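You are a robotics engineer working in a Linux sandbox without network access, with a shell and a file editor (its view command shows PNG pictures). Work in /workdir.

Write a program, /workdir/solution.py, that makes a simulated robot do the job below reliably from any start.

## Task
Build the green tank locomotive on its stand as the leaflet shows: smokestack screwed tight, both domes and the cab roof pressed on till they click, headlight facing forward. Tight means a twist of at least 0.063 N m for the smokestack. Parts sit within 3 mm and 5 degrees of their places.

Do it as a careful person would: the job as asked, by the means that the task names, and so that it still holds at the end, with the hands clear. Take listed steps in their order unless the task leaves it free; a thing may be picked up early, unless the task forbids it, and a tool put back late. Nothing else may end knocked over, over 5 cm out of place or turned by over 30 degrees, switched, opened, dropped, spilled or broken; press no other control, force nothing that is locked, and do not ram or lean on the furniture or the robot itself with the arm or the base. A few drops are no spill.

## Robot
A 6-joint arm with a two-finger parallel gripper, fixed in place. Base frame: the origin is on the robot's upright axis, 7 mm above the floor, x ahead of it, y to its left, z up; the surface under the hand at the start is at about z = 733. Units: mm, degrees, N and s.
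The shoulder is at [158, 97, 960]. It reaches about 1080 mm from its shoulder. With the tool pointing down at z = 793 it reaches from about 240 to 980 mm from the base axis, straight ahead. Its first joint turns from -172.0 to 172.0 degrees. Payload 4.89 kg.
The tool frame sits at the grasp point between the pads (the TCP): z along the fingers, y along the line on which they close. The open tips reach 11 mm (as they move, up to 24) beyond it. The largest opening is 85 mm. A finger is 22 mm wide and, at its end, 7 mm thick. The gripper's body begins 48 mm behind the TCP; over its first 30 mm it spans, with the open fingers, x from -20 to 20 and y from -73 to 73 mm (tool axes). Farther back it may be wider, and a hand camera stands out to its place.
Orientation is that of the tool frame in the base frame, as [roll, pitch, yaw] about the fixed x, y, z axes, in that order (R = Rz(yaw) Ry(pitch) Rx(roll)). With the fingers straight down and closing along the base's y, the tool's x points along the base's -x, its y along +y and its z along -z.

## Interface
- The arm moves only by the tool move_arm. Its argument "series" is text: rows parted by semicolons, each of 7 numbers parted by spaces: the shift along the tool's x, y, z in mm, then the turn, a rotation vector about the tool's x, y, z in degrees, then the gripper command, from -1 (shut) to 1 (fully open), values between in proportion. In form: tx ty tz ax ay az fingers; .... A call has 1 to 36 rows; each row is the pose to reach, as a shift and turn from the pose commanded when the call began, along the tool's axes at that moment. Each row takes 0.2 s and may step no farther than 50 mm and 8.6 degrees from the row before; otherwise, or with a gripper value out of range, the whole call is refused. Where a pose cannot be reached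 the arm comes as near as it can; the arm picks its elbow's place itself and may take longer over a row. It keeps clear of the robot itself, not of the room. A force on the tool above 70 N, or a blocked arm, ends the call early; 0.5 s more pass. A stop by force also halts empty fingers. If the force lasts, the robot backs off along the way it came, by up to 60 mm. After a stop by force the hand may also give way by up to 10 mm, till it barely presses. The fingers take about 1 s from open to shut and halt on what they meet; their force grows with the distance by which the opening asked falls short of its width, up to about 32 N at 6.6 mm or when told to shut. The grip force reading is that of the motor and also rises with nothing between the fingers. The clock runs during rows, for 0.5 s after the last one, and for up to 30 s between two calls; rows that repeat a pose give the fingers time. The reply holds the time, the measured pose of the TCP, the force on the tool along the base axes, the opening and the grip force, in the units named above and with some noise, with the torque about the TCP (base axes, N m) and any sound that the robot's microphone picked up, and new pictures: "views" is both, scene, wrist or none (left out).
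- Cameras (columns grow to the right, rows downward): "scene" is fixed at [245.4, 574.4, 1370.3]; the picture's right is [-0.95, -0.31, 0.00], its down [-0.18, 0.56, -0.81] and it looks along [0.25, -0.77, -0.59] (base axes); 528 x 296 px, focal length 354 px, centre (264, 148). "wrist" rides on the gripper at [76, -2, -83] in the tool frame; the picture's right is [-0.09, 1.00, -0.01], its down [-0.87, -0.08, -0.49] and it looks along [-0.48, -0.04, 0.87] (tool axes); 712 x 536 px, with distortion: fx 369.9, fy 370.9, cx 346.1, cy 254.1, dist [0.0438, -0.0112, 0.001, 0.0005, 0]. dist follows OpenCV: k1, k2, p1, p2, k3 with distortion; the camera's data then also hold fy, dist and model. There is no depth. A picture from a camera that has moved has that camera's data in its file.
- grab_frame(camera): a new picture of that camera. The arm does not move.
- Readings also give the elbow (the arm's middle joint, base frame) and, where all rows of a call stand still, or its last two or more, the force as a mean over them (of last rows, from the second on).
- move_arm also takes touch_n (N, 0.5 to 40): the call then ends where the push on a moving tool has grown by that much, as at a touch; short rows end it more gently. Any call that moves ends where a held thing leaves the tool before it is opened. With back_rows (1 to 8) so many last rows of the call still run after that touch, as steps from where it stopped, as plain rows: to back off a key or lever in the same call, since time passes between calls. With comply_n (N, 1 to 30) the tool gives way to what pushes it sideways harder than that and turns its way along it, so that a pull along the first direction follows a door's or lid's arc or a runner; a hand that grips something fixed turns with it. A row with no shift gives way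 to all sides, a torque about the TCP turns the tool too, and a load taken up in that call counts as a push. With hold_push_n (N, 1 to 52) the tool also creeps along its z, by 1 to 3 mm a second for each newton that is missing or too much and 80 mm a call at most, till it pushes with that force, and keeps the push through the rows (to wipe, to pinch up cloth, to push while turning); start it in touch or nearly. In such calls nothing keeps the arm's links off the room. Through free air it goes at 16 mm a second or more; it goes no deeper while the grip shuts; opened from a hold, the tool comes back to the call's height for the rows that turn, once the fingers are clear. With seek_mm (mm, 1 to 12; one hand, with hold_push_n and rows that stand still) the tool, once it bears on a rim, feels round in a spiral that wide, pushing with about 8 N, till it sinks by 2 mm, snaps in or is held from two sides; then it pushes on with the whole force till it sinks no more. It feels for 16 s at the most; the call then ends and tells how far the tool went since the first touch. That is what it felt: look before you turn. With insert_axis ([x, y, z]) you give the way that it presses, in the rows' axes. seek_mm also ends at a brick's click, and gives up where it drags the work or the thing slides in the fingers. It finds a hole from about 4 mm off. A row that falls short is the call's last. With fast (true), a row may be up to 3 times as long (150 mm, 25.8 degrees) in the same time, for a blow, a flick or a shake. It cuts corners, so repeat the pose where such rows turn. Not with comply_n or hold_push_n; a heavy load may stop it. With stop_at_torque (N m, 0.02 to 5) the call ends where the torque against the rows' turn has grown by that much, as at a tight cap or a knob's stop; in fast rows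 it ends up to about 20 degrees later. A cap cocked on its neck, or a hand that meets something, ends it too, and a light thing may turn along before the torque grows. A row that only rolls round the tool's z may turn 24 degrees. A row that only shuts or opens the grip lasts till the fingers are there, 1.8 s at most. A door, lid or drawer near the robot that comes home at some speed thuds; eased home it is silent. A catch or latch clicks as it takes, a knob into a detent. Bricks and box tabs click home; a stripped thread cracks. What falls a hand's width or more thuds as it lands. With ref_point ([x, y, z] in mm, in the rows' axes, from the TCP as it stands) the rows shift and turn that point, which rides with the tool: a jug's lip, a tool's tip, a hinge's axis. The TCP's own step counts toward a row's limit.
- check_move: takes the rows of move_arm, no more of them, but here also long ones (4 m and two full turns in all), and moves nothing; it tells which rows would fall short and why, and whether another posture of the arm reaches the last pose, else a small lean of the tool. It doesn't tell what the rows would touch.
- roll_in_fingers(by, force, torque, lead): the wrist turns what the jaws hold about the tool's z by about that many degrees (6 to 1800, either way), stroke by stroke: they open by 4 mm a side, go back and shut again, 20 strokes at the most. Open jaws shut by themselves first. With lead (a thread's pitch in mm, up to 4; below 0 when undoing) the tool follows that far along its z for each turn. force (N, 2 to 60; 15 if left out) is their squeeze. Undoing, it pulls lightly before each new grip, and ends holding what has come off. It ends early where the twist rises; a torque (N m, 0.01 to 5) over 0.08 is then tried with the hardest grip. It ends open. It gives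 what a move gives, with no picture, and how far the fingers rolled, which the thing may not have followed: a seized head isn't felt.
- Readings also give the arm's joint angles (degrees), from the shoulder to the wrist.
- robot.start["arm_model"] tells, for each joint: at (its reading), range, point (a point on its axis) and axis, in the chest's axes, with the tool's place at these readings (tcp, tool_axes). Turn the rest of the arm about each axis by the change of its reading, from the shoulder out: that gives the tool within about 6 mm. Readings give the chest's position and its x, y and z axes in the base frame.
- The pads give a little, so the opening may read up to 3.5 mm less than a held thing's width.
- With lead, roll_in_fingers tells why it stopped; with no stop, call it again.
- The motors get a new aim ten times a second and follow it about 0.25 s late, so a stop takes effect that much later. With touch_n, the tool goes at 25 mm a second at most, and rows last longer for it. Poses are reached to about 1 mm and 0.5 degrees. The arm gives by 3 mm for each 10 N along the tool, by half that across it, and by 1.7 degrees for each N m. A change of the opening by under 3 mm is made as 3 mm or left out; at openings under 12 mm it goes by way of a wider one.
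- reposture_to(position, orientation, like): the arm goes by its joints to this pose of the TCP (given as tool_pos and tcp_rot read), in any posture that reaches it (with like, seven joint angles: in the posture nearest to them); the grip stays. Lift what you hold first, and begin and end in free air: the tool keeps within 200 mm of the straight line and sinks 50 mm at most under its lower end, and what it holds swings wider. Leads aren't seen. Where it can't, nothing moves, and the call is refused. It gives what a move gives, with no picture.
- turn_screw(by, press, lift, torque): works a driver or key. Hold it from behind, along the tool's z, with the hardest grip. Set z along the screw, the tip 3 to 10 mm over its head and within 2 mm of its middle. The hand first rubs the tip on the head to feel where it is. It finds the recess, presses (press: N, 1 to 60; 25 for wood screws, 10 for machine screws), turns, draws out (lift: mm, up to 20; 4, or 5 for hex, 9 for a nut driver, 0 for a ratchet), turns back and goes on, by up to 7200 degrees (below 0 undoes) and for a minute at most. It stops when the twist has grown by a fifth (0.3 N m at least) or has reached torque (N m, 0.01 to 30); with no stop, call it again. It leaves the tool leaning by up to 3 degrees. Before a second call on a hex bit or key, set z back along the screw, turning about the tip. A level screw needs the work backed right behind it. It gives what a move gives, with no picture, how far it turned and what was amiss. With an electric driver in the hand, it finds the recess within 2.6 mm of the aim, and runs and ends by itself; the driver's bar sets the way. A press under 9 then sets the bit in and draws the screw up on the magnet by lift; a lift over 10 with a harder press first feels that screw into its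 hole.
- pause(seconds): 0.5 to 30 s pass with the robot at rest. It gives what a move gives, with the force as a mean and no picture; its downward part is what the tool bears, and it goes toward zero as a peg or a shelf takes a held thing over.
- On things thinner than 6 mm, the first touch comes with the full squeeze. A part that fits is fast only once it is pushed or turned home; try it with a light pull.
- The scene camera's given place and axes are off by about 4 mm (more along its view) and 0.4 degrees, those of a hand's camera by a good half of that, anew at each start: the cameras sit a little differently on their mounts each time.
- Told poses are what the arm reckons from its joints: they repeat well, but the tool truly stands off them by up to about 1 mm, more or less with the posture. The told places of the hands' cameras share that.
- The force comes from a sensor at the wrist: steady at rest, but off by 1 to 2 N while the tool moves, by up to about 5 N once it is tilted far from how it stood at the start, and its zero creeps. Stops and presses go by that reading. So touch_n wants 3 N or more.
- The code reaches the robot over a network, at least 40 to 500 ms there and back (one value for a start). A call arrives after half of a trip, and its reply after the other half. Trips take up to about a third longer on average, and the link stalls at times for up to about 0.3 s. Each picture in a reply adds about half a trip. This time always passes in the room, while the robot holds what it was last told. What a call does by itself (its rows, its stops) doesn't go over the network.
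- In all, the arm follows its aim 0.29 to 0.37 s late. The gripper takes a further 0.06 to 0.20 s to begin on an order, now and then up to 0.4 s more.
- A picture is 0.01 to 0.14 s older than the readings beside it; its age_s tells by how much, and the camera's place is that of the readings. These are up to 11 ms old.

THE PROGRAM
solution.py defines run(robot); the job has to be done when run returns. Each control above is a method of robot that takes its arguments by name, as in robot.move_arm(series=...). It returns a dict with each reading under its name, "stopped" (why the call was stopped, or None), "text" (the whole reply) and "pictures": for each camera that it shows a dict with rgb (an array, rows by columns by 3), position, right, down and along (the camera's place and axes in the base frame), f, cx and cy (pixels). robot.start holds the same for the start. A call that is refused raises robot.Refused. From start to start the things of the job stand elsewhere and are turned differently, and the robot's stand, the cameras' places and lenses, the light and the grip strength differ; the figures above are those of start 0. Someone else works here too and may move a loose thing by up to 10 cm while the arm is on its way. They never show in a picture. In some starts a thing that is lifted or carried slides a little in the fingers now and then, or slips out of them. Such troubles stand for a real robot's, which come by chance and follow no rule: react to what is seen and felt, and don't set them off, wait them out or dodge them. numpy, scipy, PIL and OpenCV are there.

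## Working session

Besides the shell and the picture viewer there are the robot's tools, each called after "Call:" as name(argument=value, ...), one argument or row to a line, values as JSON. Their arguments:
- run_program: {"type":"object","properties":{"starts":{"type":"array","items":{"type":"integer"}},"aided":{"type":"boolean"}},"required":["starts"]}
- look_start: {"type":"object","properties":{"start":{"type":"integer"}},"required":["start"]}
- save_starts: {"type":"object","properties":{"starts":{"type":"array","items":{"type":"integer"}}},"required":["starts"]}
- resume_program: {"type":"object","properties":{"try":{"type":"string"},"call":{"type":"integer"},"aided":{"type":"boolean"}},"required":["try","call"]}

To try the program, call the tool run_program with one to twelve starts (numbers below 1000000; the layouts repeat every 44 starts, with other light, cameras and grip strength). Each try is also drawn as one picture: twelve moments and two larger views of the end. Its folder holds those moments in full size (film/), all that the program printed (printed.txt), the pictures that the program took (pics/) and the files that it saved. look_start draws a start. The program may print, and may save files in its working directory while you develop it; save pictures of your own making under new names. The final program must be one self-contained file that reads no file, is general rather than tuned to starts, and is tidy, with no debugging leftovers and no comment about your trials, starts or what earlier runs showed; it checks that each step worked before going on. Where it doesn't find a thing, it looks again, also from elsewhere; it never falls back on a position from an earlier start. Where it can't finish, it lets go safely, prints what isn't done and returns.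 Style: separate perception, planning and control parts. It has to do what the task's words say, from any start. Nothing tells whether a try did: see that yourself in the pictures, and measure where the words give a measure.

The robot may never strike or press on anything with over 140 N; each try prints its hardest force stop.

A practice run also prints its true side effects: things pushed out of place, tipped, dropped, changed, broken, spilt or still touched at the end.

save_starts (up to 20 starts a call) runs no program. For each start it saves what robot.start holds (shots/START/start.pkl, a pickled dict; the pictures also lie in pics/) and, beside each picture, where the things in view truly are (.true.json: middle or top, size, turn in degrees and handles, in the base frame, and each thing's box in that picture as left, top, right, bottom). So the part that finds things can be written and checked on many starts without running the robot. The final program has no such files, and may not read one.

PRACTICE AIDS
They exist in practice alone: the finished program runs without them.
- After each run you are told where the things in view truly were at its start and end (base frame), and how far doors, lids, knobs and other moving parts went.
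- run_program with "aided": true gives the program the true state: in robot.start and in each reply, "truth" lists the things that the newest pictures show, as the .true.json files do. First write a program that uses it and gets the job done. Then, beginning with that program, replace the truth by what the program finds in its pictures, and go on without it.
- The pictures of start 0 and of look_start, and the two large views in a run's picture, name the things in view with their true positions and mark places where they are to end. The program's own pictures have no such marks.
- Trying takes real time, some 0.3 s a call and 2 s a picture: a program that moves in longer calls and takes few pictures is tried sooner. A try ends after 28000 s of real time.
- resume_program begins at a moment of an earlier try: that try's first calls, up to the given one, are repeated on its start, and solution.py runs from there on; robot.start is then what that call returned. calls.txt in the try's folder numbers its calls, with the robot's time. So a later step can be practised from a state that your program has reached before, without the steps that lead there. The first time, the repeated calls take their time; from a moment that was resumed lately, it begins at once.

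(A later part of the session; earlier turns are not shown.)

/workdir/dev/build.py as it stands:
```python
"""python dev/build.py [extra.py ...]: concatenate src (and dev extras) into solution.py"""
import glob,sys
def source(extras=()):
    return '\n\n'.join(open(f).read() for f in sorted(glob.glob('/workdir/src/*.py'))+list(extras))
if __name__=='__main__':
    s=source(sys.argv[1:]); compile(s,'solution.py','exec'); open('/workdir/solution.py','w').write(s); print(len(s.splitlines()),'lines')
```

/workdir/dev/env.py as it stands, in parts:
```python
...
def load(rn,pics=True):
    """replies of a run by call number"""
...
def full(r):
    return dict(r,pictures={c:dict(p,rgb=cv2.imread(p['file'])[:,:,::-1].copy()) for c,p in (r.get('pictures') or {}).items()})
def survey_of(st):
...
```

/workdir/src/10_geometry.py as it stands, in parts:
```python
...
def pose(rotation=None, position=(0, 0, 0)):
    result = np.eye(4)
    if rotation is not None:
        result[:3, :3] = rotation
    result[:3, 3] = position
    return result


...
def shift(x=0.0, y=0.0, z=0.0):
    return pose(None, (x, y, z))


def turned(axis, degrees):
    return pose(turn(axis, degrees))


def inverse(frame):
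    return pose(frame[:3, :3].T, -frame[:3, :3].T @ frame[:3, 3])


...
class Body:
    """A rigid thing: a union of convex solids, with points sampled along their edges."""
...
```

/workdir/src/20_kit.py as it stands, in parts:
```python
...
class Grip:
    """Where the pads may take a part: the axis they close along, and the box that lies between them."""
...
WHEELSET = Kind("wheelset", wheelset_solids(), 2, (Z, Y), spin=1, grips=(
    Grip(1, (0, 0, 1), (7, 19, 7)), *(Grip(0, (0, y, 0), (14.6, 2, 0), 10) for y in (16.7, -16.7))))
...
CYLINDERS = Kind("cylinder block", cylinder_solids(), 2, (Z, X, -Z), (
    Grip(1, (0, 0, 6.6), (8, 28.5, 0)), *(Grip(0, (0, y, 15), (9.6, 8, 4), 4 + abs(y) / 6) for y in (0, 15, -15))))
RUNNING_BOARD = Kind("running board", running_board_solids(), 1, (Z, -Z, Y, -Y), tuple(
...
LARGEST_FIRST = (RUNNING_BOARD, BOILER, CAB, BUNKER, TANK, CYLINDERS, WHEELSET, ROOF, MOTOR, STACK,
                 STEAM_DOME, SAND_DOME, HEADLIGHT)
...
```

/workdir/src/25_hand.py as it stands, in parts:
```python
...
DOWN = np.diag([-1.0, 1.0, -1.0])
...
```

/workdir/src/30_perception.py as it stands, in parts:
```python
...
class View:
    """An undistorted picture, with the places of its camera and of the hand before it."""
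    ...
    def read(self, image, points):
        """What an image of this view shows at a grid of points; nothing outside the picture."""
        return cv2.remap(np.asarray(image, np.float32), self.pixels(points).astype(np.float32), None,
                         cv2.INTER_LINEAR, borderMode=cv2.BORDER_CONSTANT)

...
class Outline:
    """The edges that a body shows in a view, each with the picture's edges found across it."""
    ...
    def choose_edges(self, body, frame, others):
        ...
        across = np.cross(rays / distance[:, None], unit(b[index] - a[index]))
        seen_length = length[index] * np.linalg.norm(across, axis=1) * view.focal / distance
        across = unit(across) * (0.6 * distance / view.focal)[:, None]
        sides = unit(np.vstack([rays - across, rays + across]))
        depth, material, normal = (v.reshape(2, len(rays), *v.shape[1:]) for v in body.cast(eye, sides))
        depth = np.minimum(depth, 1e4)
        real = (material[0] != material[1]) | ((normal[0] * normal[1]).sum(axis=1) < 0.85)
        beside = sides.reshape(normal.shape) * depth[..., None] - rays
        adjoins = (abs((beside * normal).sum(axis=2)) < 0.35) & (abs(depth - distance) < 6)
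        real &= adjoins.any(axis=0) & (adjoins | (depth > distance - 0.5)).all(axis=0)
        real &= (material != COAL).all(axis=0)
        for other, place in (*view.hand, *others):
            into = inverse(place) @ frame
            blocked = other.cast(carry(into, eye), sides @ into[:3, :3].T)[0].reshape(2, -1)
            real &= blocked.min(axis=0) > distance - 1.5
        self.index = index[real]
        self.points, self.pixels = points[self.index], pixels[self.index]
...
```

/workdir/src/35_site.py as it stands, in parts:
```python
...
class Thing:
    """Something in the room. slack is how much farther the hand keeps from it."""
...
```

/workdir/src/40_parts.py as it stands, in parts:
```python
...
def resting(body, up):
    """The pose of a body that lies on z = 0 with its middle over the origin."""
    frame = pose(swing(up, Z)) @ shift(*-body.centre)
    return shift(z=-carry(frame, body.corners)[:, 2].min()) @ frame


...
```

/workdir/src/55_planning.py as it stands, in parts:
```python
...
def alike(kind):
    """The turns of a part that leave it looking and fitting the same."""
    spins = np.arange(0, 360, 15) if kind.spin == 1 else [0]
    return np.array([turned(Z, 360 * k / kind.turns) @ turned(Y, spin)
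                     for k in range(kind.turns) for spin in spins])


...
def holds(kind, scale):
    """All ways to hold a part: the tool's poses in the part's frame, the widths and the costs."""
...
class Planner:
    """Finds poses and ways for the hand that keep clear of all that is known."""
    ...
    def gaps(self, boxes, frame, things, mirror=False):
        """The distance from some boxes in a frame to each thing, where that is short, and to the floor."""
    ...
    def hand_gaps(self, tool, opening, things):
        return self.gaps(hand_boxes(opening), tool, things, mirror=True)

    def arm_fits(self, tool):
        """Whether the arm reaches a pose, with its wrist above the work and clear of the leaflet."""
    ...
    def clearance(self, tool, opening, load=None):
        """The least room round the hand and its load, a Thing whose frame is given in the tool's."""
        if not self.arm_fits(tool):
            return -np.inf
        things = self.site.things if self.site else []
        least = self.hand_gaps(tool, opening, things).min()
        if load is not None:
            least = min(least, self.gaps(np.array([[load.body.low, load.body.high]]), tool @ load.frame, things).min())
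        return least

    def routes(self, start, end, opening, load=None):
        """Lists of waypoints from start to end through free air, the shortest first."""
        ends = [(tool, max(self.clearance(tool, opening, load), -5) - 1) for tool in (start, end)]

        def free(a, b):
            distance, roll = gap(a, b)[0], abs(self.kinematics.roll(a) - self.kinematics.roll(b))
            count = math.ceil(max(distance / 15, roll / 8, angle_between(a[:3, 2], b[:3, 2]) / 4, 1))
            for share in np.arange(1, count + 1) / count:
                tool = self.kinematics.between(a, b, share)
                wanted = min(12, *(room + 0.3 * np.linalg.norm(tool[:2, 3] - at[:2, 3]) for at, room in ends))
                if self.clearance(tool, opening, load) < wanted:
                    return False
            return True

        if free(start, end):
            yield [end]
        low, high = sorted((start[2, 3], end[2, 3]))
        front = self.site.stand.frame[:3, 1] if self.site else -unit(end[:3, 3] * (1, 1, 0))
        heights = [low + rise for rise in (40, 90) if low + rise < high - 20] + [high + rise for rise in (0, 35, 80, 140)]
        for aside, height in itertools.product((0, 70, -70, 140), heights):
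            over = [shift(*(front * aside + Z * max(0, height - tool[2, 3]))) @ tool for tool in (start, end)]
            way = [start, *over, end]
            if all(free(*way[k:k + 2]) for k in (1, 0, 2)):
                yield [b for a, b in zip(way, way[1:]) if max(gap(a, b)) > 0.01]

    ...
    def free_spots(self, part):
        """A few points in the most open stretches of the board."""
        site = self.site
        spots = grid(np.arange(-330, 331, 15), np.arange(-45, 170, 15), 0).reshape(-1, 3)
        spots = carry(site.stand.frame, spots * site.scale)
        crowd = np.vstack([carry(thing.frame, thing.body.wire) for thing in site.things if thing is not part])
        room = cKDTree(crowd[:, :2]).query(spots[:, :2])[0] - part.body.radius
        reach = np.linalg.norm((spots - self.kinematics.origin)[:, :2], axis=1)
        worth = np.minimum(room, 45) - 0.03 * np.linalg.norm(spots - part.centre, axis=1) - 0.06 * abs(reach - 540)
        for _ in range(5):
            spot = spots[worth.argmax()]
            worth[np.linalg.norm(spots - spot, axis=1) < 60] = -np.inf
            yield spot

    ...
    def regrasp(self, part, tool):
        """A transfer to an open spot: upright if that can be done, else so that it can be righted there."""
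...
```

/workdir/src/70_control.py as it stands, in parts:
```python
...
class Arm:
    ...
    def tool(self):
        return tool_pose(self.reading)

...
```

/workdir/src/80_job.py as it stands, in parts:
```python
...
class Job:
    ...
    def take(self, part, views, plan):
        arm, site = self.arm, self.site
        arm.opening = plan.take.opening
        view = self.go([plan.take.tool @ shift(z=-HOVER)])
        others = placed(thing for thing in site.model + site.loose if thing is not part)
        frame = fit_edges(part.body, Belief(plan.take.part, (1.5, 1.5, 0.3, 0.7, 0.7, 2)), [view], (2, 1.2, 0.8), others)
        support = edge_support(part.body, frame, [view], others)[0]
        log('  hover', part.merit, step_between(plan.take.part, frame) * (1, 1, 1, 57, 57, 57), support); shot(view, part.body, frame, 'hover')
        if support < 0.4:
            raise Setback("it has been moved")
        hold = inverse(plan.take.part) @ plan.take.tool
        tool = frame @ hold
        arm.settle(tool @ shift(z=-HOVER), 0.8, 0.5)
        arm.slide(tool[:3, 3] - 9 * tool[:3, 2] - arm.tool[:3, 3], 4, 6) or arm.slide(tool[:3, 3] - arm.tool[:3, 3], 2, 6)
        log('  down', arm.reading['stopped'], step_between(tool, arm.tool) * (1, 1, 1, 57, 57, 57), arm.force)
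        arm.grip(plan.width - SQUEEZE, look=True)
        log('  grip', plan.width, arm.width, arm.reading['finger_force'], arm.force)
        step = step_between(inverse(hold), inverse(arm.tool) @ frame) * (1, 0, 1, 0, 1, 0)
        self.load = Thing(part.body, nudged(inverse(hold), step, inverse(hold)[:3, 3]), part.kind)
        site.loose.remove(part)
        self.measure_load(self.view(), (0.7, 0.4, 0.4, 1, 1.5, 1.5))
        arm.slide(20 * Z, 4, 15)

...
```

```bash
cd /workdir/dev && cat > t8.py <<'EOF'
from env import *
st=12
site,V,W,T=survey_of(st); fn=f'/workdir/tmp/loose{st}.pkl'; K={k.name:k for k in LARGEST_FIRST}
site.loose=[Thing(site.bodies[K[n]],f,K[n],1.5,m) for n,f,m in pickle.load(open(fn,'rb'))]
R=load(f'009_start{st}'); pl=Planner(R[0]); pl.site=site; pl.floor=site.table; tool=V[0].tool
part=next(t for t in site.loose if t.kind is CYLINDERS); plan=pl.regrasp(part,tool); part.frame=plan.leave.part
things=[t for t in site.things if t is not part]
O,Wd,C=holds(CYLINDERS,site.scale)
up=shift(*next(pl.free_spots(part)))@resting(part.body,Z)
for o,w,c in zip(O,Wd,C):
    if w>40 and abs(o[2,2]+0.59)<0.02:
        for f in part.frame@alike(CYLINDERS):
            t=f@o
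            if t[2,2]<-0.4 and c<5: g=pl.hand_gaps(t,w,things); print(round(c,1),o[:3,3],pl.arm_fits(t),g[:2],g.min().round(1),pl.hand_gaps(up@o,w,things)[:2],pl.hand_gaps(t,w+16,[part])[1].round(1))
EOF
python t8.py
```

```text
0.0 [ 8.66  0.   12.57] True [ 3.95 -4.09] -13.2 [-0.48 -3.25] 7.0
0.5 [ 9.87  0.   13.45] True [ 5.16 -3.46] -12.8 [ 0.4  -2.37] 7.0
1.3 [11.09  0.   14.34] True [ 6.37 -2.25] -12.4 [ 1.28 -1.49] 7.0
2.4 [12.71  0.   15.51] True [ 7.99 -0.63] -11.8 [ 2.45 -2.65] 7.0
3.6 [14.32  0.   16.69] True [9.61 0.98] -10.1 [ 3.63 -3.82] 7.0
4.7 [15.94  0.   17.86] True [11.23  2.6 ] -8.1 [ 4.81 -3.84] 7.0
0.6 [ 6.31  0.   15.81] True [ 1.6  -1.73] -13.2 [ 2.75 -2.95] 7.0
1.1 [ 7.52  0.   16.69] True [ 2.81 -2.94] -12.8 [ 3.63 -3.83] 7.0
1.9 [ 8.74  0.   17.57] True [ 4.02 -4.16] -12.4 [ 4.52 -4.12] 7.0
3.0 [10.36  0.   18.75] True [ 5.64 -2.99] -11.8 [ 5.69 -2.95] 7.0
4.2 [11.97  0.   19.92] True [ 7.26 -1.37] -10.1 [ 6.87 -1.77] 7.0
0.6 [11.01  0.    9.34] True [ 6.3  -2.32] -13.2 [-3.72 -2.35] 7.0
1.1 [12.23  0.   10.22] True [ 7.51 -1.11] -12.8 [-2.84 -3.23] 7.0
1.9 [13.44  0.   11.1 ] True [8.73 0.11] -12.4 [-1.96 -4.11] 7.0
3.0 [15.06  0.   12.27] True [10.34  1.72] -11.8 [-0.78 -3.56] 7.0
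4.2 [16.68  0.   13.45] True [11.96  3.34] -10.1 [ 0.39 -2.38] 7.0
2.4 [ 4.55  0.   18.24] True [-0.17 -2.58] -13.2 [ 5.18 -3.45] 7.0
2.9 [ 5.76  0.   19.12] True [ 1.05 -1.37] -12.8 [ 6.06 -2.57] 7.0
3.7 [ 6.97  0.   20.  ] True [ 2.26 -2.39] -12.4 [ 6.94 -1.69] 7.0
4.9 [ 8.59  0.   21.17] True [ 3.88 -4.01] -11.8 [ 8.12 -0.52] 7.0
2.4 [12.78  0.    6.91] True [ 8.06 -0.55] -13.2 [-6.15 -2.55] 7.0
2.6 [13.99  0.    7.79] True [9.28 0.66] -12.8 [-5.27 -1.67] 7.0
2.9 [15.2   0.    8.67] True [10.49  1.87] -12.4 [-4.38 -1.69] 7.0
3.5 [16.82  0.    9.85] True [12.11  3.49] -11.8 [-3.21 -2.86] 7.0
4.6 [18.44  0.   11.02] True [13.72  5.11] -10.1 [-2.03 -4.03] 7.0
4.6 [ 2.78  0.   20.66] True [-1.93 -4.35] -13.2 [ 7.61 -1.02] 7.0
4.6 [14.54  0.    4.48] True [9.83 1.22] -13.2 [-8.57 -3.89] 7.0
4.8 [15.75  0.    5.36] True [11.04  2.43] -12.8 [-7.69 -4.1 ] 7.0
0.0 [-8.66  0.   12.57] True [ 3.95 -4.09] -4.1 [-32.9  -16.89] 7.0
0.5 [-9.87  0.   13.45] True [ 5.16 -3.46] -3.5 [-32.02 -16.88] 7.0
1.3 [-11.09   0.    14.34] True [ 6.37 -2.25] -2.2 [-31.13 -16.88] 7.0
2.4 [-12.71   0.    15.51] True [ 7.99 -0.63] -0.6 [-29.96 -16.88] 7.0
3.6 [-14.32   0.    16.69] True [9.61 0.98] 1.0 [-28.78 -16.04] 7.0
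4.7 [-15.94   0.    17.86] True [11.23  2.6 ] 2.6 [-27.61 -14.85] 7.0
0.6 [-11.01   0.     9.34] True [ 6.3  -2.32] -2.3 [-36.13 -16.89] 7.0
1.1 [-12.23   0.    10.22] True [ 7.51 -1.11] -1.1 [-35.25 -16.88] 7.0
1.9 [-13.44   0.    11.1 ] True [8.73 0.11] 0.1 [-34.37 -16.88] 7.0
3.0 [-15.06   0.    12.27] True [10.34  1.72] 1.7 [-33.19 -16.88] 7.0
4.2 [-16.68   0.    13.45] True [11.96  3.34] 3.3 [-32.02 -16.04] 7.0
0.6 [-6.31  0.   15.81] True [ 1.6  -1.73] -1.7 [-29.66 -16.89] 7.0
1.1 [-7.52  0.   16.69] True [ 2.81 -2.94] -2.9 [-28.78 -16.88] 7.0
1.9 [-8.74  0.   17.57] True [ 4.02 -4.16] -4.2 [-27.9  -16.88] 7.0
3.0 [-10.36   0.    18.75] True [ 5.64 -2.99] -3.0 [-26.72 -16.88] 7.0
4.2 [-11.97   0.    19.92] True [ 7.26 -1.37] -1.4 [-25.55 -16.04] 7.0
2.4 [-12.78   0.     6.91] True [ 8.06 -0.55] -0.6 [-38.56 -16.89] 7.0
2.6 [-13.99   0.     7.79] True [9.28 0.66] 0.7 [-37.68 -16.88] 7.0
2.9 [-15.2    0.     8.67] True [10.49  1.87] 1.9 [-36.8  -16.88] 7.0
3.5 [-16.82   0.     9.85] True [12.11  3.49] 3.5 [-35.62 -16.88] 7.0
4.6 [-18.44   0.    11.02] True [13.72  5.11] 5.1 [-34.45 -16.04] 7.0
2.4 [-4.55  0.   18.24] True [-0.17 -0.71] -0.7 [-27.23 -16.89] 7.0
2.9 [-5.76  0.   19.12] True [ 1.05 -1.18] -1.2 [-26.35 -16.88] 7.0
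3.7 [-6.97  0.   20.  ] True [ 2.26 -2.39] -2.4 [-25.47 -16.88] 7.0
4.9 [-8.59  0.   21.17] True [ 3.88 -4.01] -4.0 [-24.3  -16.88] 7.0
4.6 [-14.54   0.     4.48] True [9.83 1.22] 1.2 [-40.99 -16.89] 7.0
4.8 [-15.75   0.     5.36] True [11.04  2.43] 2.4 [-40.11 -16.88] 7.0
4.6 [-2.78  0.   20.66] True [-1.93 -2.48] -2.5 [-24.81 -16.89] 7.0
```

```bash
cd /workdir && python - <<'EOF'
p='src/20_kit.py'; s=open(p).read()
s=s.replace("    Grip(1, (0, 0, 6.6), (8, 28.5, 0)), *(Grip","    Grip(1, (0, 0, 6.6), (8, 28.5, 0)), Grip(1, (0, 0, 14.5), (8, 26.4, 3.5), 5),\n    *(Grip")
open(p,'w').write(s)
p='src/55_planning.py'; s=open(p).read()
s=s.replace("worth = np.minimum(room, 45) -","worth = np.minimum(room, 60) -").replace("for _ in range(5):\n            spot","for _ in range(6):\n            spot")
open(p,'w').write(s)
EOF
cd dev; python t9.py 12; cd ..; python dev/build.py dev/record.py
```

```text
12 cylinder block False [ 0.92 54.23  0.78  0.3  70.23 70.23] [  1.    -0.     0.   -14.25  -0.     6.28] [-1. -0.  0.]
12 cylinder block False [ 9.76 54.23  0.17  0.14 70.23 70.23] [  1.     0.     0.   -14.25   0.     6.28] [-1. -0.  0.]
12 cylinder block False [ 9.87 54.23  0.17  0.14 70.23 70.23] [  1.     0.     0.   -14.25   0.     6.28] [-1. -0.  0.]
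12 cylinder block False [10.04 54.23  0.17  0.14 70.23 70.23] [  1.     0.     0.   -14.25   0.     6.28] [-1. -0.  0.]
12 smokestack False [ 0.96 15.22  3.59  6.21 31.22 31.22] [-0.87 -0.   -0.5  20.49 -0.   22.91] [0. 0. 1.]
1843 lines
```

Call:
run_program(
  starts=[2,16],
  aided=true,
)

```text
start 2: the program ran to its end; ended at 176 s after 71 calls; force stops 0; side effects: tank loco wheels0 is still touched; picture: runs/010_start2/film.png
truly, at the start (base frame, mm): red driving wheelset middle [507.0, -285.0, 772.0], turned -121.0 degrees; red driving wheelset middle [778.0, -72.0, 772.0], turned 146.0 degrees; red driving wheelset middle [730.0, -138.0, 772.0], turned -10.0 degrees; can motor middle [691.0, -77.0, 776.0], turned -88.0 degrees; cylinder block middle [626.0, -170.0, 768.0], turned 156.0 degrees; running board middle [552.0, -350.0, 769.0], turned 39.0 degrees; side tank middle [582.0, -237.0, 772.0], turned 6.0 degrees; side tank middle [731.0, -418.0, 772.0], turned 21.0 degrees; green boiler middle [618.0, -548.0, 781.0], turned 48.0 degrees; green cab middle [486.0, -660.0, 781.0], turned -35.0 degrees; coal bunker middle [449.0, -325.0, 771.0], turned 155.0 degrees; cab roof middle [391.0, -568.0, 766.0], turned 142.0 degrees; smokestack middle [544.0, -208.0, 766.0], turned 123.0 degrees; brass steam dome middle [447.0, -509.0, 768.0], turned -178.0 degrees
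truly, at the end (base frame, mm): red driving wheelset middle [506.0, -287.0, 792.0], turned -121.0 degrees; red driving wheelset middle [629.0, -413.0, 790.0], turned 47.0 degrees; red driving wheelset middle [605.0, -438.0, 790.0], turned 47.0 degrees; can motor middle [691.0, -77.0, 776.0], turned -88.0 degrees; cylinder block middle [626.0, -170.0, 768.0], turned 156.0 degrees; running board middle [552.0, -350.0, 769.0], turned 39.0 degrees; side tank middle [582.0, -237.0, 772.0], turned 6.0 degrees; side tank middle [731.0, -418.0, 772.0], turned 21.0 degrees; green boiler middle [618.0, -548.0, 781.0], turned 48.0 degrees; green cab middle [486.0, -660.0, 781.0], turned -35.0 degrees; coal bunker middle [449.0, -325.0, 771.0], turned 155.0 degrees; smokestack middle [547.0, -206.0, 765.0], turned 51.0 degrees; tank locomotive kit board middle [590.0, -381.0, 756.0], turned -133.0 degrees; locomotive frame stand middle [626.0, -415.0, 788.0], turned -133.0 degrees; tank locomotive leaflet middle [871.0, -528.0, 882.0], turned -141.0 degrees

start 16: the program ran to its end; ended at 184 s after 75 calls; force stops 0; side effects: tank loco wheels1 is still touched; picture: runs/010_start16/film.png
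truly, at the start (base frame, mm): red driving wheelset middle [712.0, -17.0, 752.0], turned -59.0 degrees; red driving wheelset middle [824.0, -272.0, 743.0], turned -39.0 degrees; red driving wheelset middle [469.0, -73.0, 752.0], turned 62.0 degrees; can motor middle [544.0, 1.0, 755.0], turned 27.0 degrees; cylinder block middle [630.0, 35.0, 748.0], turned -157.0 degrees; running board middle [475.0, -189.0, 749.0], turned -131.0 degrees; side tank middle [796.0, -98.0, 751.0], turned 18.0 degrees; side tank middle [629.0, -134.0, 751.0], turned 154.0 degrees; green boiler middle [354.0, -184.0, 760.0], turned 43.0 degrees; green cab middle [298.0, -275.0, 760.0], turned -126.0 degrees; coal bunker middle [272.0, -606.0, 749.0], turned -87.0 degrees; red headlight middle [224.0, -534.0, 745.0], turned 139.0 degrees; cab roof middle [186.0, -360.0, 746.0], turned -121.0 degrees; smokestack middle [381.0, -558.0, 746.0], turned -140.0 degrees; green sand dome middle [440.0, -440.0, 746.0], turned -15.0 degrees; brass steam dome middle [477.0, -424.0, 747.0], turned 14.0 degrees
truly, at the end (base frame, mm): red driving wheelset middle [476.0, -311.0, 768.0], turned -132.0 degrees; red driving wheelset middle [824.0, -272.0, 764.0], turned -39.0 degrees; red driving wheelset middle [498.0, -286.0, 768.0], turned 48.0 degrees; can motor middle [544.0, 1.0, 755.0], turned 27.0 degrees; cylinder block middle [630.0, 35.0, 748.0], turned -157.0 degrees; running board middle [475.0, -189.0, 749.0], turned -131.0 degrees; side tank middle [796.0, -98.0, 751.0], turned 18.0 degrees; side tank middle [629.0, -134.0, 751.0], turned 154.0 degrees; green boiler middle [354.0, -184.0, 760.0], turned 43.0 degrees; green cab middle [298.0, -275.0, 760.0], turned -126.0 degrees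; brass steam dome middle [477.0, -424.0, 747.0], turned 14.0 degrees; tank locomotive leaflet middle [637.0, -503.0, 863.0], turned -131.0 degrees; locomotive frame stand middle [496.0, -289.0, 766.0], turned -132.0 degrees; tank locomotive kit board middle [461.0, -257.0, 737.0], turned -132.0 degrees
```

```bash
cd /workdir && cat runs/010_start2/log.txt; tail -22 runs/010_start16/log.txt
```

```text
rear wheelset call 28 48.9
 plan 37.91 1.18 0.59 53.91 53.91 [-0.    0.   -1.    0.    0.   13.47]
  hover 0.58 [-0.54  0.26 -0.05 -0.1   0.03  0.38] 0.69
  down None [ 0.04 -0.23 -0.65  0.02 -0.1  -0.01] [-0.1 -0.1  1. ]
  grip 37.91 38.1 63.3 [-0.2 -0.1  1.3]
  load [-0.26  0.46  0.06  0.46  0.06  0.42] [  0.66 668.1 ]
  load [-0.19 -0.16 -0.94 -0.47  0.04  0.09] [  0.64 704.7 ]
  host [-0.13 -0.16  0.29 -0.01 -0.07 -0.02] [   0.61 2803.7 ]
  settled [-0.35  0.14 26.32  0.17  0.05  0.07]
  lowered stopped in row 22: the force on the tool changed by as much as was asked; the commanded pose now lies on the row's line, as far along as the tool got [0.25 0.04 1.02 0.17 0.05 0.07] [-0.7 -1.   0.3] [0.12, -0.1, 0.01]
  placed [-0.37 -0.05  1.12  0.62  0.68  0.79] [  0.73 296.72]
middle wheelset call 45 112.8
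 plan 37.91 0.36 0.49 53.91 53.91 [-0.    0.   -1.    0.   -0.   13.47]
  hover 0.61 [ 0.02  0.39 -0.04  0.07 -0.04  0.09] 0.65
  down None [ 0.33  0.09 -0.2  -0.05  0.17 -0.18] [-0.7  0.3  0.3]
  grip 37.91 38.1 63.3 [-0.4  0.4  0.5]
  load [-0.07  0.25  0.12  0.47 -0.09  0.34] [  0.67 679.12]
  load [ 0.39 -0.34 -1.69  0.22 -0.46  0.14] [  0.59 636.46]
  host [ 0.08  0.03  0.02  0.14  0.05 -0.03] [   0.64 3757.11]
  settled [-0.15 -0.23 25.97  0.25 -0.03 -0.1 ]
  lowered stopped in row 22: the force on the tool changed by as much as was asked; the commanded pose now lies on the row's line, as far along as the tool got [-0.15 -0.33  2.27  0.25 -0.03 -0.1 ] [-0.6  0.1  0.9] [0.0, -0.12, 0.01]
  placed [ 0.43 -0.17  0.71 -0.37 -0.38  1.14] [  0.78 262.36]
front wheelset call 61 153.3
 plan 37.91 2.23 0.21 45.91 53.91 [-0.    0.   -1.   -0.    0.   13.47]
  hover 0.57 [-0.09 -0.18  0.05  0.09  0.14  0.31] 0.68
  down None [-0.19  0.36  0.09 -0.03  0.14 -0.28] [-0.4 -0.3  1.1]
  grip 37.91 38.1 64.2 [-0.5 -0.4  0.9]
  load [-0.14  0.31 -0.17  0.08 -0.01  0.08] [  0.67 642.6 ]
SETBACK no free way
END 71 152.57
  settled [-0.43  0.17 26.42  0.13 -0.13 -0.3 ]
  lowered stopped in row 23: the force on the tool changed by as much as was asked; the commanded pose now lies on the row's line, as far along as the tool got [ 0.07 -0.13  0.82  0.13 -0.13 -0.3 ] [0.5 0.  0.9] [-0.02, 0.06, -0.02]
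  placed [ 0.43 -0.1   0.52 -0.   -0.09 -0.18] [  0.82 335.86]
middle wheelset call 46 112.2
 plan 35.74 1.02 0.16 51.74 51.74 [-0.   -0.   -1.    0.    0.   14.05]
  hover 0.65 [0.27 0.3  0.13 0.16 0.34 0.11] 0.69
  down None [-0.07 -0.62  0.2  -0.07 -0.11 -0.06] [-0.2 -0.6  0.9]
  grip 35.74 35.5 26.4 [ 0.2 -0.8  1.1]
  load [-0.15  0.39  0.09  0.07  0.12  0.16] [   0.69 1022.45]
  load [ 0.24  0.18 -0.44  0.43  0.51  0.06] [   0.64 1053.8 ]
  host [-0.04 -0.64  0.13  0.22 -0.03 -0.05] [   0.71 4444.76]
  settled [ 0.36 -0.06 25.58 -0.01  0.15  0.23]
  lowered stopped in row 22: the force on the tool changed by as much as was asked; the commanded pose now lies on the row's line, as far along as the tool got [ 0.66  0.24  0.28 -0.01  0.15  0.23] [0.5 0.2 1.3] [-0.05, 0.06, -0.01]
  placed [-0.12 -0.55  0.81  0.13  0.02  0.17] [  0.78 324.44]
front wheelset call 64 154.8
 plan 35.74 1.91 0.6 51.74 51.74 [-0.   -0.   -1.    0.   -0.   14.05]
  hover 0.47 [ 0.27 -0.36  0.47 -0.19  0.17  0.09] 0.74
  down None [ 0.38 -0.17 -0.42  0.14 -0.05 -0.02] [0.  0.5 0.8]
  grip 35.74 35.5 27.6 [-0.2  0.4  0.9]
  load [ 0.43  0.14 -0.25 -0.15 -0.44  0.1 ] [   0.75 1032.9 ]
SETBACK no free way
END 75 149.92
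```

View /workdir/runs/010_start2/sheet0.jpg

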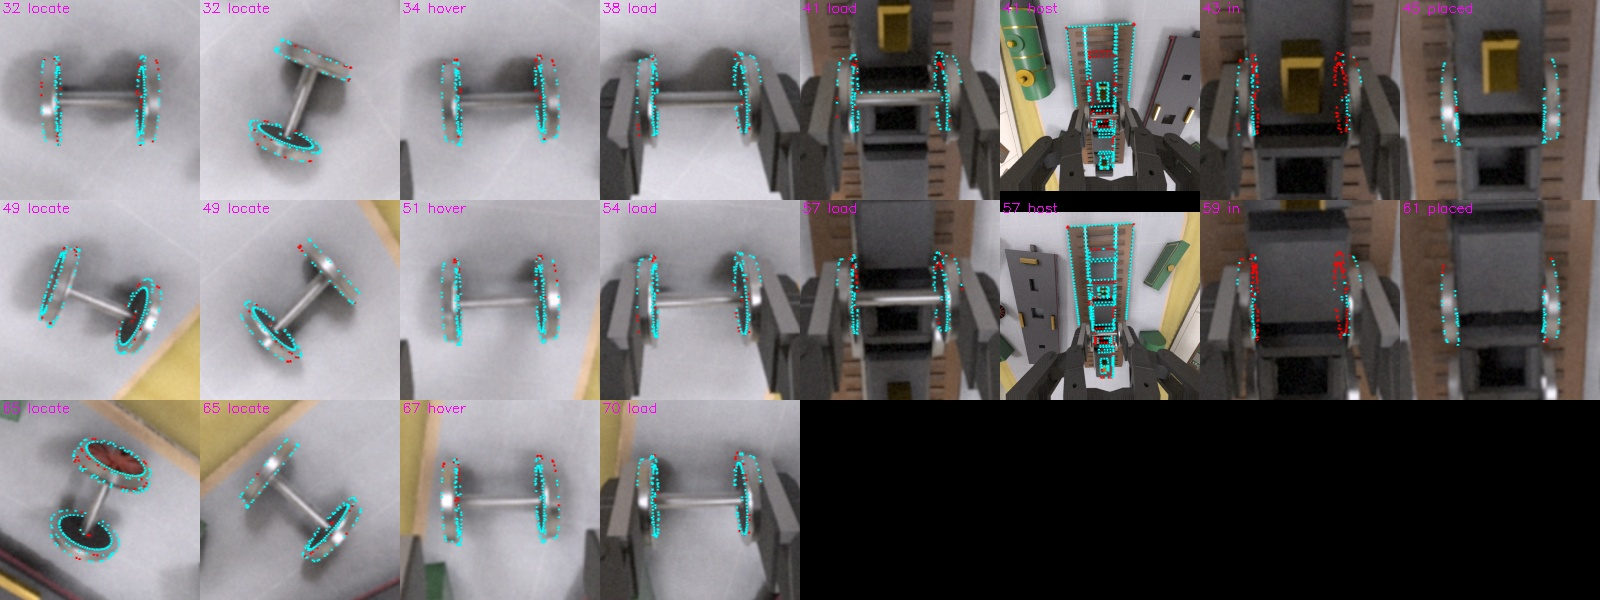

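```bash
cd /workdir && python - <<'EOF'
p='src/55_planning.py'; s=open(p).read()
s=s.replace("self.gaps(np.array([[load.body.low, load.body.high]]), tool @ load.frame, things)","self.gaps(load.body.bounds, tool @ load.frame, things)")
s=s.replace("max(self.clearance(tool, opening, load), -5) - 1","max(self.clearance(tool, opening, load), -12) - 1")
open(p,'w').write(s)
EOF
cd dev; cat > t8.py <<'EOF'
from env import *
R=load('010_start2'); F,s,C,LF=pickle.load(open('/workdir/tmp/sites.pkl','rb'))['009_start2']
v=View(full(R[38]),correction=C); b=Body(WHEELSET.solids,s,1.5)
for spin in (0,5,10,15,20):
    f=v.tool@inverse(pose(DOWN,(0,0,13.47)))@turned(Y,spin); o=Outline(v,b,f,3); print(spin,len(o.points),(abs(o.points[:,1])<14).sum())
print(v.tool[:3,:3]@v.tool[:3,:3].T)
print([ (R[n]['n'],R[n]['call'],R[n].get('time_s')) for n in range(28,46)])
EOF
python t8.py
```

```text
0 330 0
5 343 20
10 348 20
15 329 0
20 332 0
[[ 1.  0. -0.]
 [ 0.  1. -0.]
 [-0. -0.  1.]]
[(28, 'move_arm', 48.9), (29, 'check_move', None), (30, 'move_arm', 75.2), (31, 'check_move', None), (32, 'move_arm', 79.1), (33, 'check_move', None), (34, 'move_arm', 83.4), (35, 'move_arm', 85.7), (36, 'move_arm', 88.4), (37, 'move_arm', 90.3), (38, 'move_arm', 92.3), (39, 'move_arm', 94.6), (40, 'check_move', None), (41, 'move_arm', 100.5), (42, 'move_arm', 102.8), (43, 'move_arm', 108.1), (44, 'move_arm', 110.1), (45, 'move_arm', 112.8)]
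```

```bash
cd /workdir && python - <<'EOF'
p='src/30_perception.py'; s=open(p).read()
s=s.replace("        adjoins = (abs((beside * normal).sum(axis=2)) < 0.35) & (abs(depth - distance) < 6)","        adjoins = abs((beside * normal).sum(axis=2)) < np.where(sharp[index], 0.35, 0.75)\n        adjoins &= abs(depth - distance) < 6")
open(p,'w').write(s)
EOF
python dev/build.py dev/record.py
```

```text
1844 lines
```

Call:
run_program(
  starts=[2,16],
  aided=true,
)

```text
start 2: the program ran to its end; ended at 370 s after 150 calls; force stops 0; side effects: tank loco tank0 is still touched; picture: runs/011_start2/film.png
truly, at the start (base frame, mm): red driving wheelset middle [507.0, -285.0, 772.0], turned -121.0 degrees; red driving wheelset middle [778.0, -72.0, 772.0], turned 146.0 degrees; red driving wheelset middle [730.0, -138.0, 772.0], turned -10.0 degrees; can motor middle [691.0, -77.0, 776.0], turned -88.0 degrees; cylinder block middle [626.0, -170.0, 768.0], turned 156.0 degrees; running board middle [552.0, -350.0, 769.0], turned 39.0 degrees; side tank middle [582.0, -237.0, 772.0], turned 6.0 degrees; side tank middle [731.0, -418.0, 772.0], turned 21.0 degrees; green boiler middle [618.0, -548.0, 781.0], turned 48.0 degrees; green cab middle [486.0, -660.0, 781.0], turned -35.0 degrees; coal bunker middle [449.0, -325.0, 771.0], turned 155.0 degrees; cab roof middle [391.0, -568.0, 766.0], turned 142.0 degrees; smokestack middle [544.0, -208.0, 766.0], turned 123.0 degrees; brass steam dome middle [447.0, -509.0, 768.0], turned -178.0 degrees
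truly, at the end (base frame, mm): red driving wheelset middle [653.0, -386.0, 790.0], turned -133.0 degrees; red driving wheelset middle [628.0, -413.0, 790.0], turned 47.0 degrees; red driving wheelset middle [605.0, -439.0, 790.0], turned 47.0 degrees; can motor middle [617.0, -425.0, 812.0], turned -132.0 degrees; cylinder block middle [675.0, -364.0, 795.0], turned -133.0 degrees; running board middle [626.0, -415.0, 805.0], turned -133.0 degrees; side tank middle [607.0, -400.0, 838.0], turned 47.0 degrees; side tank middle [731.0, -418.0, 772.0], turned 21.0 degrees; green boiler middle [618.0, -548.0, 781.0], turned 48.0 degrees; green cab middle [486.0, -660.0, 781.0], turned -35.0 degrees; coal bunker middle [449.0, -325.0, 771.0], turned 155.0 degrees; cab roof middle [391.0, -568.0, 766.0], turned 142.0 degrees; smokestack middle [546.0, -206.0, 765.0], turned 53.0 degrees; green sand dome middle [447.0, -581.0, 766.0], turned 22.0 degrees; brass steam dome middle [447.0, -509.0, 768.0], turned -178.0 degrees; locomotive frame stand middle [626.0, -415.0, 788.0], turned -133.0 degrees
ist" if look else "none",
                   ~~~~~~~~~~~~~~~~~~~^^^^^^^^^^^^^^^^^^^^^^^^^^^^^^^^^^^^^^^^^^^^^^^^^^^^^^^^^^^^^^^^
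                                       **options)
                                       ^^^^^^^^^^
  File "solution.py", line 1820, in call
    try: r=getattr(s.robot,name)(**kw)
           ~~~~~~~~~~~~~~~~~~~~~^^^^^^
           ~~~~~~~~~~~~^^
Refused: row 1 steps farther than a row can; nothing moved

start 16: the program ran to its end; ended at 415 s after 167 calls; force stops 0; side effects: none; picture: runs/011_start16/film.png
truly, at the start (base frame, mm): red driving wheelset middle [712.0, -17.0, 752.0], turned -59.0 degrees; red driving wheelset middle [824.0, -272.0, 743.0], turned -39.0 degrees; red driving wheelset middle [469.0, -73.0, 752.0], turned 62.0 degrees; can motor middle [544.0, 1.0, 755.0], turned 27.0 degrees; cylinder block middle [630.0, 35.0, 748.0], turned -157.0 degrees; running board middle [475.0, -189.0, 749.0], turned -131.0 degrees; side tank middle [796.0, -98.0, 751.0], turned 18.0 degrees; side tank middle [629.0, -134.0, 751.0], turned 154.0 degrees; green boiler middle [354.0, -184.0, 760.0], turned 43.0 degrees; green cab middle [298.0, -275.0, 760.0], turned -126.0 degrees; coal bunker middle [272.0, -606.0, 749.0], turned -87.0 degrees; red headlight middle [224.0, -534.0, 745.0], turned 139.0 degrees; cab roof middle [186.0, -360.0, 746.0], turned -121.0 degrees; smokestack middle [381.0, -558.0, 746.0], turned -140.0 degrees; green sand dome middle [440.0, -440.0, 746.0], turned -15.0 degrees; brass steam dome middle [477.0, -424.0, 747.0], turned 14.0 degrees
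truly, at the end (base frame, mm): can motor middle [487.0, -298.0, 789.0], turned -42.0 degrees; cylinder block middle [540.0, -239.0, 773.0], turned -132.0 degrees; running board middle [496.0, -289.0, 783.0], turned -132.0 degrees; side tank middle [511.0, -305.0, 800.0], turned 48.0 degrees; side tank middle [478.0, -276.0, 800.0], turned -132.0 degrees; green boiler middle [354.0, -184.0, 760.0], turned 43.0 degrees; green cab middle [298.0, -275.0, 760.0], turned -126.0 degrees; coal bunker middle [272.0, -606.0, 749.0], turned -87.0 degrees; cab roof middle [186.0, -360.0, 746.0], turned -121.0 degrees; green sand dome middle [440.0, -440.0, 746.0], turned -15.0 degrees; brass steam dome middle [477.0, -424.0, 747.0], turned 14.0 degrees; locomotive frame stand middle [496.0, -289.0, 766.0], turned -132.0 degrees; tank locomotive kit board middle [461.0, -257.0, 737.0], turned -132.0 degrees; tank locomotive leaflet middle [637.0, -503.0, 863.0], turned -131.0 degrees
Traceback (most recent call last):
  File "solution.py", line 1842, in run
    try: _run(_ROBOT)
         ~~~~^^^^^^^^
  File "solution.py", line 1804, in run
    Job(robot).run()
    ~~~~~~~~~~~~~~^^
  File "solution.py", line 1793, in run
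    self.build(seat)
    ~~~~~~~~~~^^^^^^
  File "solution.py", line 1742, in build
    part, views = self.locate(seat.kind)
                  ~~~~~~~~~~~^^^^^^^^^^^
  File "solution.py", line 1669, in locate
    known = max((thing for thing in site.loose if thing.kind is kind), key=lambda thing: thing.merit)
ValueError: max() iterable argument is empty
```

```bash
cd /workdir && sed -i "s/arm.reading\['stopped'\], step/bool(arm.reading['stopped']), step/" src/80_job.py; sed 's/stopped in row.*tool got/STOP/' runs/011_start2/log.txt | sed -n '/^cylinder/,/^Trace/p'; sed 's/stopped in row.*tool got/STOP/' runs/011_start16/log.txt | sed -n '/^running/,/^Trace/p'; grep -A12 Trace runs/011_start2/log.txt | grep -v '~' | tail -3; tail -22 runs/011_start2/log.txt | grep File; tail -1 runs/011_start16/log.txt
```

```text
cylinder block call 80 197.3
 plan 56.93 2.36 0.68 72.93 72.93 [-0.   -0.   -1.   -0.   -0.   22.89]
  hover 0.65 [ 0.23 -0.17  0.03  0.16  0.16  0.07] 0.7
  down None [-0.46 -0.3  -0.35 -0.18 -0.18 -0.29] [-0.1  0.3  1.2]
  grip 56.93 56.8 57.5 [-0.4  0.5  1.2]
  load [-0.06  0.19  0.31  0.19  0.2  -0.07] [  0.51 745.97]
  load [-0.19  0.07 -0.53 -0.1  -0.02  0.07] [  0.58 748.01]
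  host [-0.1   0.1   0.27 -0.01 -0.07 -0.02] [   0.59 3090.17]
  settled [ 0.21  0.25 29.31  0.02  0.02 -0.05]
  lowered STOP [ 0.61  0.05  0.61  0.02  0.02 -0.05] [-1.1 -0.3  1.1] [0.03, -0.19, 0.03]
  placed [ 0.3   0.19  0.68  0.21  0.39 -0.06] [  0.62 474.86]
motor call 98 243.5
 plan 15.58 0.15 0.37 31.58 31.58 [-0.   -0.   -1.    0.    0.   39.44]
  hover 0.57 [-0.27 -0.25 -0.02  0.54 -0.06  0.09] 0.78
  down None [-0.11 -0.3  -0.25 -0.11  0.13  0.04] [-0.4  0.7  1.1]
  grip 15.58 15.7 64.9 [-0.5  0.8  1.2]
  load [-0.29  0.59 -0.    0.23  0.27  0.5 ] [  0.65 325.23]
  load [-0.21 -0.13 -0.26 -0.59 -0.64 -0.3 ] [  0.56 290.94]
  host [-0.18 -0.17  0.12  0.14  0.07 -0.02] [   0.67 2433.55]
  settled [ 0.32 -0.18 18.59 -0.42 -0.08 -0.05]
  lowered STOP [ 0.02  0.02 -0.11 -0.42 -0.08 -0.05] [-0.8  0.5  1. ] [-0.08, -0.1, -0.01]
  placed [ 1.79  1.57  0.66  1.64 -1.16  0.09] [  0.66 297.64]
running board call 117 287.4
 plan 57.93 0.5 1.15 73.93 73.93 [ 0.    0.   -1.    0.   -0.   24.07]
  hover 0.67 [-0.03 -0.43  0.08  0.39  0.15  0.  ] 0.71
  down None [-0.49 -0.27  0.01 -0.12 -0.1  -0.02] [-0.8 -0.1  0.5]
  grip 57.93 58.0 64.3 [-1.6  1.4  3.2]
  load [ 0.09  0.31 -0.07  0.13  0.02 -0.03] [   0.71 2232.95]
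  load [-0.56 -0.09 -0.27  0.08 -0.22  0.  ] [   0.71 2191.55]
  host [-0.28  0.19  0.05 -0.06  0.01  0.04] [  0.7  426.28]
  settled [-0.26  0.16 29.31 -0.21 -0.1   0.02]
  lowered STOP [-0.06 -0.04  0.31  0.   -0.17  0.01] [-0.3  0.4  1.1] [0.03, -0.13, 0.02]
  placed [ 0.18 -0.33  1.67 -1.38 -0.43  0.13] [   0.65 1789.35]
left side tank call 136 342.0
 plan 55.93 1.18 0.32 71.93 71.93 [-0.  -0.  -1.   0.   0.  27.5]
  hover 0.67 [ 0.   -0.04 -0.14  0.3  -0.01 -0.12] 0.79
  down None [ 0.02  0.32 -0.16  0.1  -0.03 -0.14] [-0.8 -0.1  0.9]
  grip 55.93 56.0 51.6 [-0.3 -0.7  0.9]
  load [-0.75  0.43  0.1  -0.21 -0.58 -0.38] [  0.71 541.06]
  load [-0.96 -0.   -1.93 -0.16 -6.56  0.05] [  0.67 503.45]
  host [ 0.51  0.23 -0.08  0.1   0.09  0.03] [   0.74 2088.62]
150 REFUSED move_arm row 1 steps farther than a row can; nothing moved
Traceback (most recent call last):
running board call 116 291.8
 plan 54.55 1.52 0.04 70.55 70.55 [  0.    -0.    -1.   -28.21   0.    24.32]
  hover 0.78 [ 0.15 -0.31  0.23  0.35  0.12 -0.01] 0.84
  down None [-0.28 -0.3   0.19 -0.27  0.2  -0.01] [-0.1  0.3  0.6]
  grip 54.55 54.4 35.9 [0.  0.2 0.7]
  load [-0.05  0.56  0.11  0.07  0.01 -0.11] [   0.81 2536.01]
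  load [ 0.17 -0.22  0.1  -0.01  0.01 -0.  ] [   0.84 2604.95]
  host [ 0.12 -0.22 -0.01  0.04 -0.02 -0.05] [  0.53 332.45]
  settled [-0.21  0.19 30.12  0.21 -0.11  0.09]
  lowered STOP [-0.01 -0.51 -0.18  0.21 -0.11  0.09] [-0.1 -0.3  1. ] [-0.08, 0.12, 0.01]
  placed [ 0.23  0.73  2.28  0.83 -0.79  0.32] [   0.72 1978.41]
left side tank call 132 332.9
 plan 52.66 0.39 0.6 68.66 68.66 [-0.    0.   -1.    0.    0.   27.52]
  hover 0.74 [-0.2  -0.46  0.29 -0.35  0.32  0.  ] 0.78
  down None [ 0.08  0.21 -0.09  0.44 -0.22  0.19] [ 0.8 -0.2  1.1]
  grip 52.66 52.5 27.7 [ 0.6 -0.2  1. ]
  load [-0.17  0.32  0.02 -0.34  0.13 -0.04] [  0.82 600.93]
  load [ 0.04 -0.06 -0.38  0.07  0.09 -0.03] [  0.66 602.49]
  host [ 0.23 -0.23  0.23  0.08  0.03  0.06] [   0.82 2490.77]
  settled [-0.21 -0.15 13.43 -0.06  0.01 -0.05]
  lowered STOP [ 0.19 -0.45  0.03 -0.06  0.01 -0.05] [ 0.  -0.4  1.5] [0.02, -0.01, -0.03]
  placed [-0.53  0.67 -0.86  0.41  0.87 -0.25] [  0.6  573.27]
right side tank call 150 376.4
 plan 52.66 0.02 0.38 68.66 68.66 [ 0.    0.   -1.    0.    0.   27.52]
  hover 0.73 [ 0.13 -0.66  0.31 -0.11 -0.09  0.12] 0.82
  down None [-0.33 -0.22 -0.87  0.01  0.42 -0.12] [0.4 0.6 0.8]
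  grip 52.66 52.5 27.6 [0.4 0.6 0.8]
  load [ 0.15  0.28 -0.04 -0.38  0.19 -0.15] [  0.84 604.81]
  load [ 0.44  0.02 -0.46  0.03  0.44 -0.05] [  0.76 602.23]
  host [ 0.23 -0.3   0.2   0.04 -0.02  0.1 ] [   0.83 2835.78]
  settled [-0.1   0.33 13.33 -0.13 -0.17  0.03]
  lowered STOP [ 0.2   0.23  0.23 -0.13 -0.17  0.03] [ 0.1 -0.2  1.1] [0.01, 0.03, -0.01]
  placed [ 1.45 -1.13  0.68 -3.58 -3.5  -0.24] [  0.74 576.13]
boiler call 167 414.8
Traceback (most recent call last):
  File "solution.py", line 1757, in build
    self.bring(plan.leave.part, seat.depth + 7, site.host(seat))
  File "solution.py", line 1725, in bring
  File "solution.py", line 1607, in settle
  File "solution.py", line 1552, in send
  File "solution.py", line 1820, in call
END 167 363.96
```

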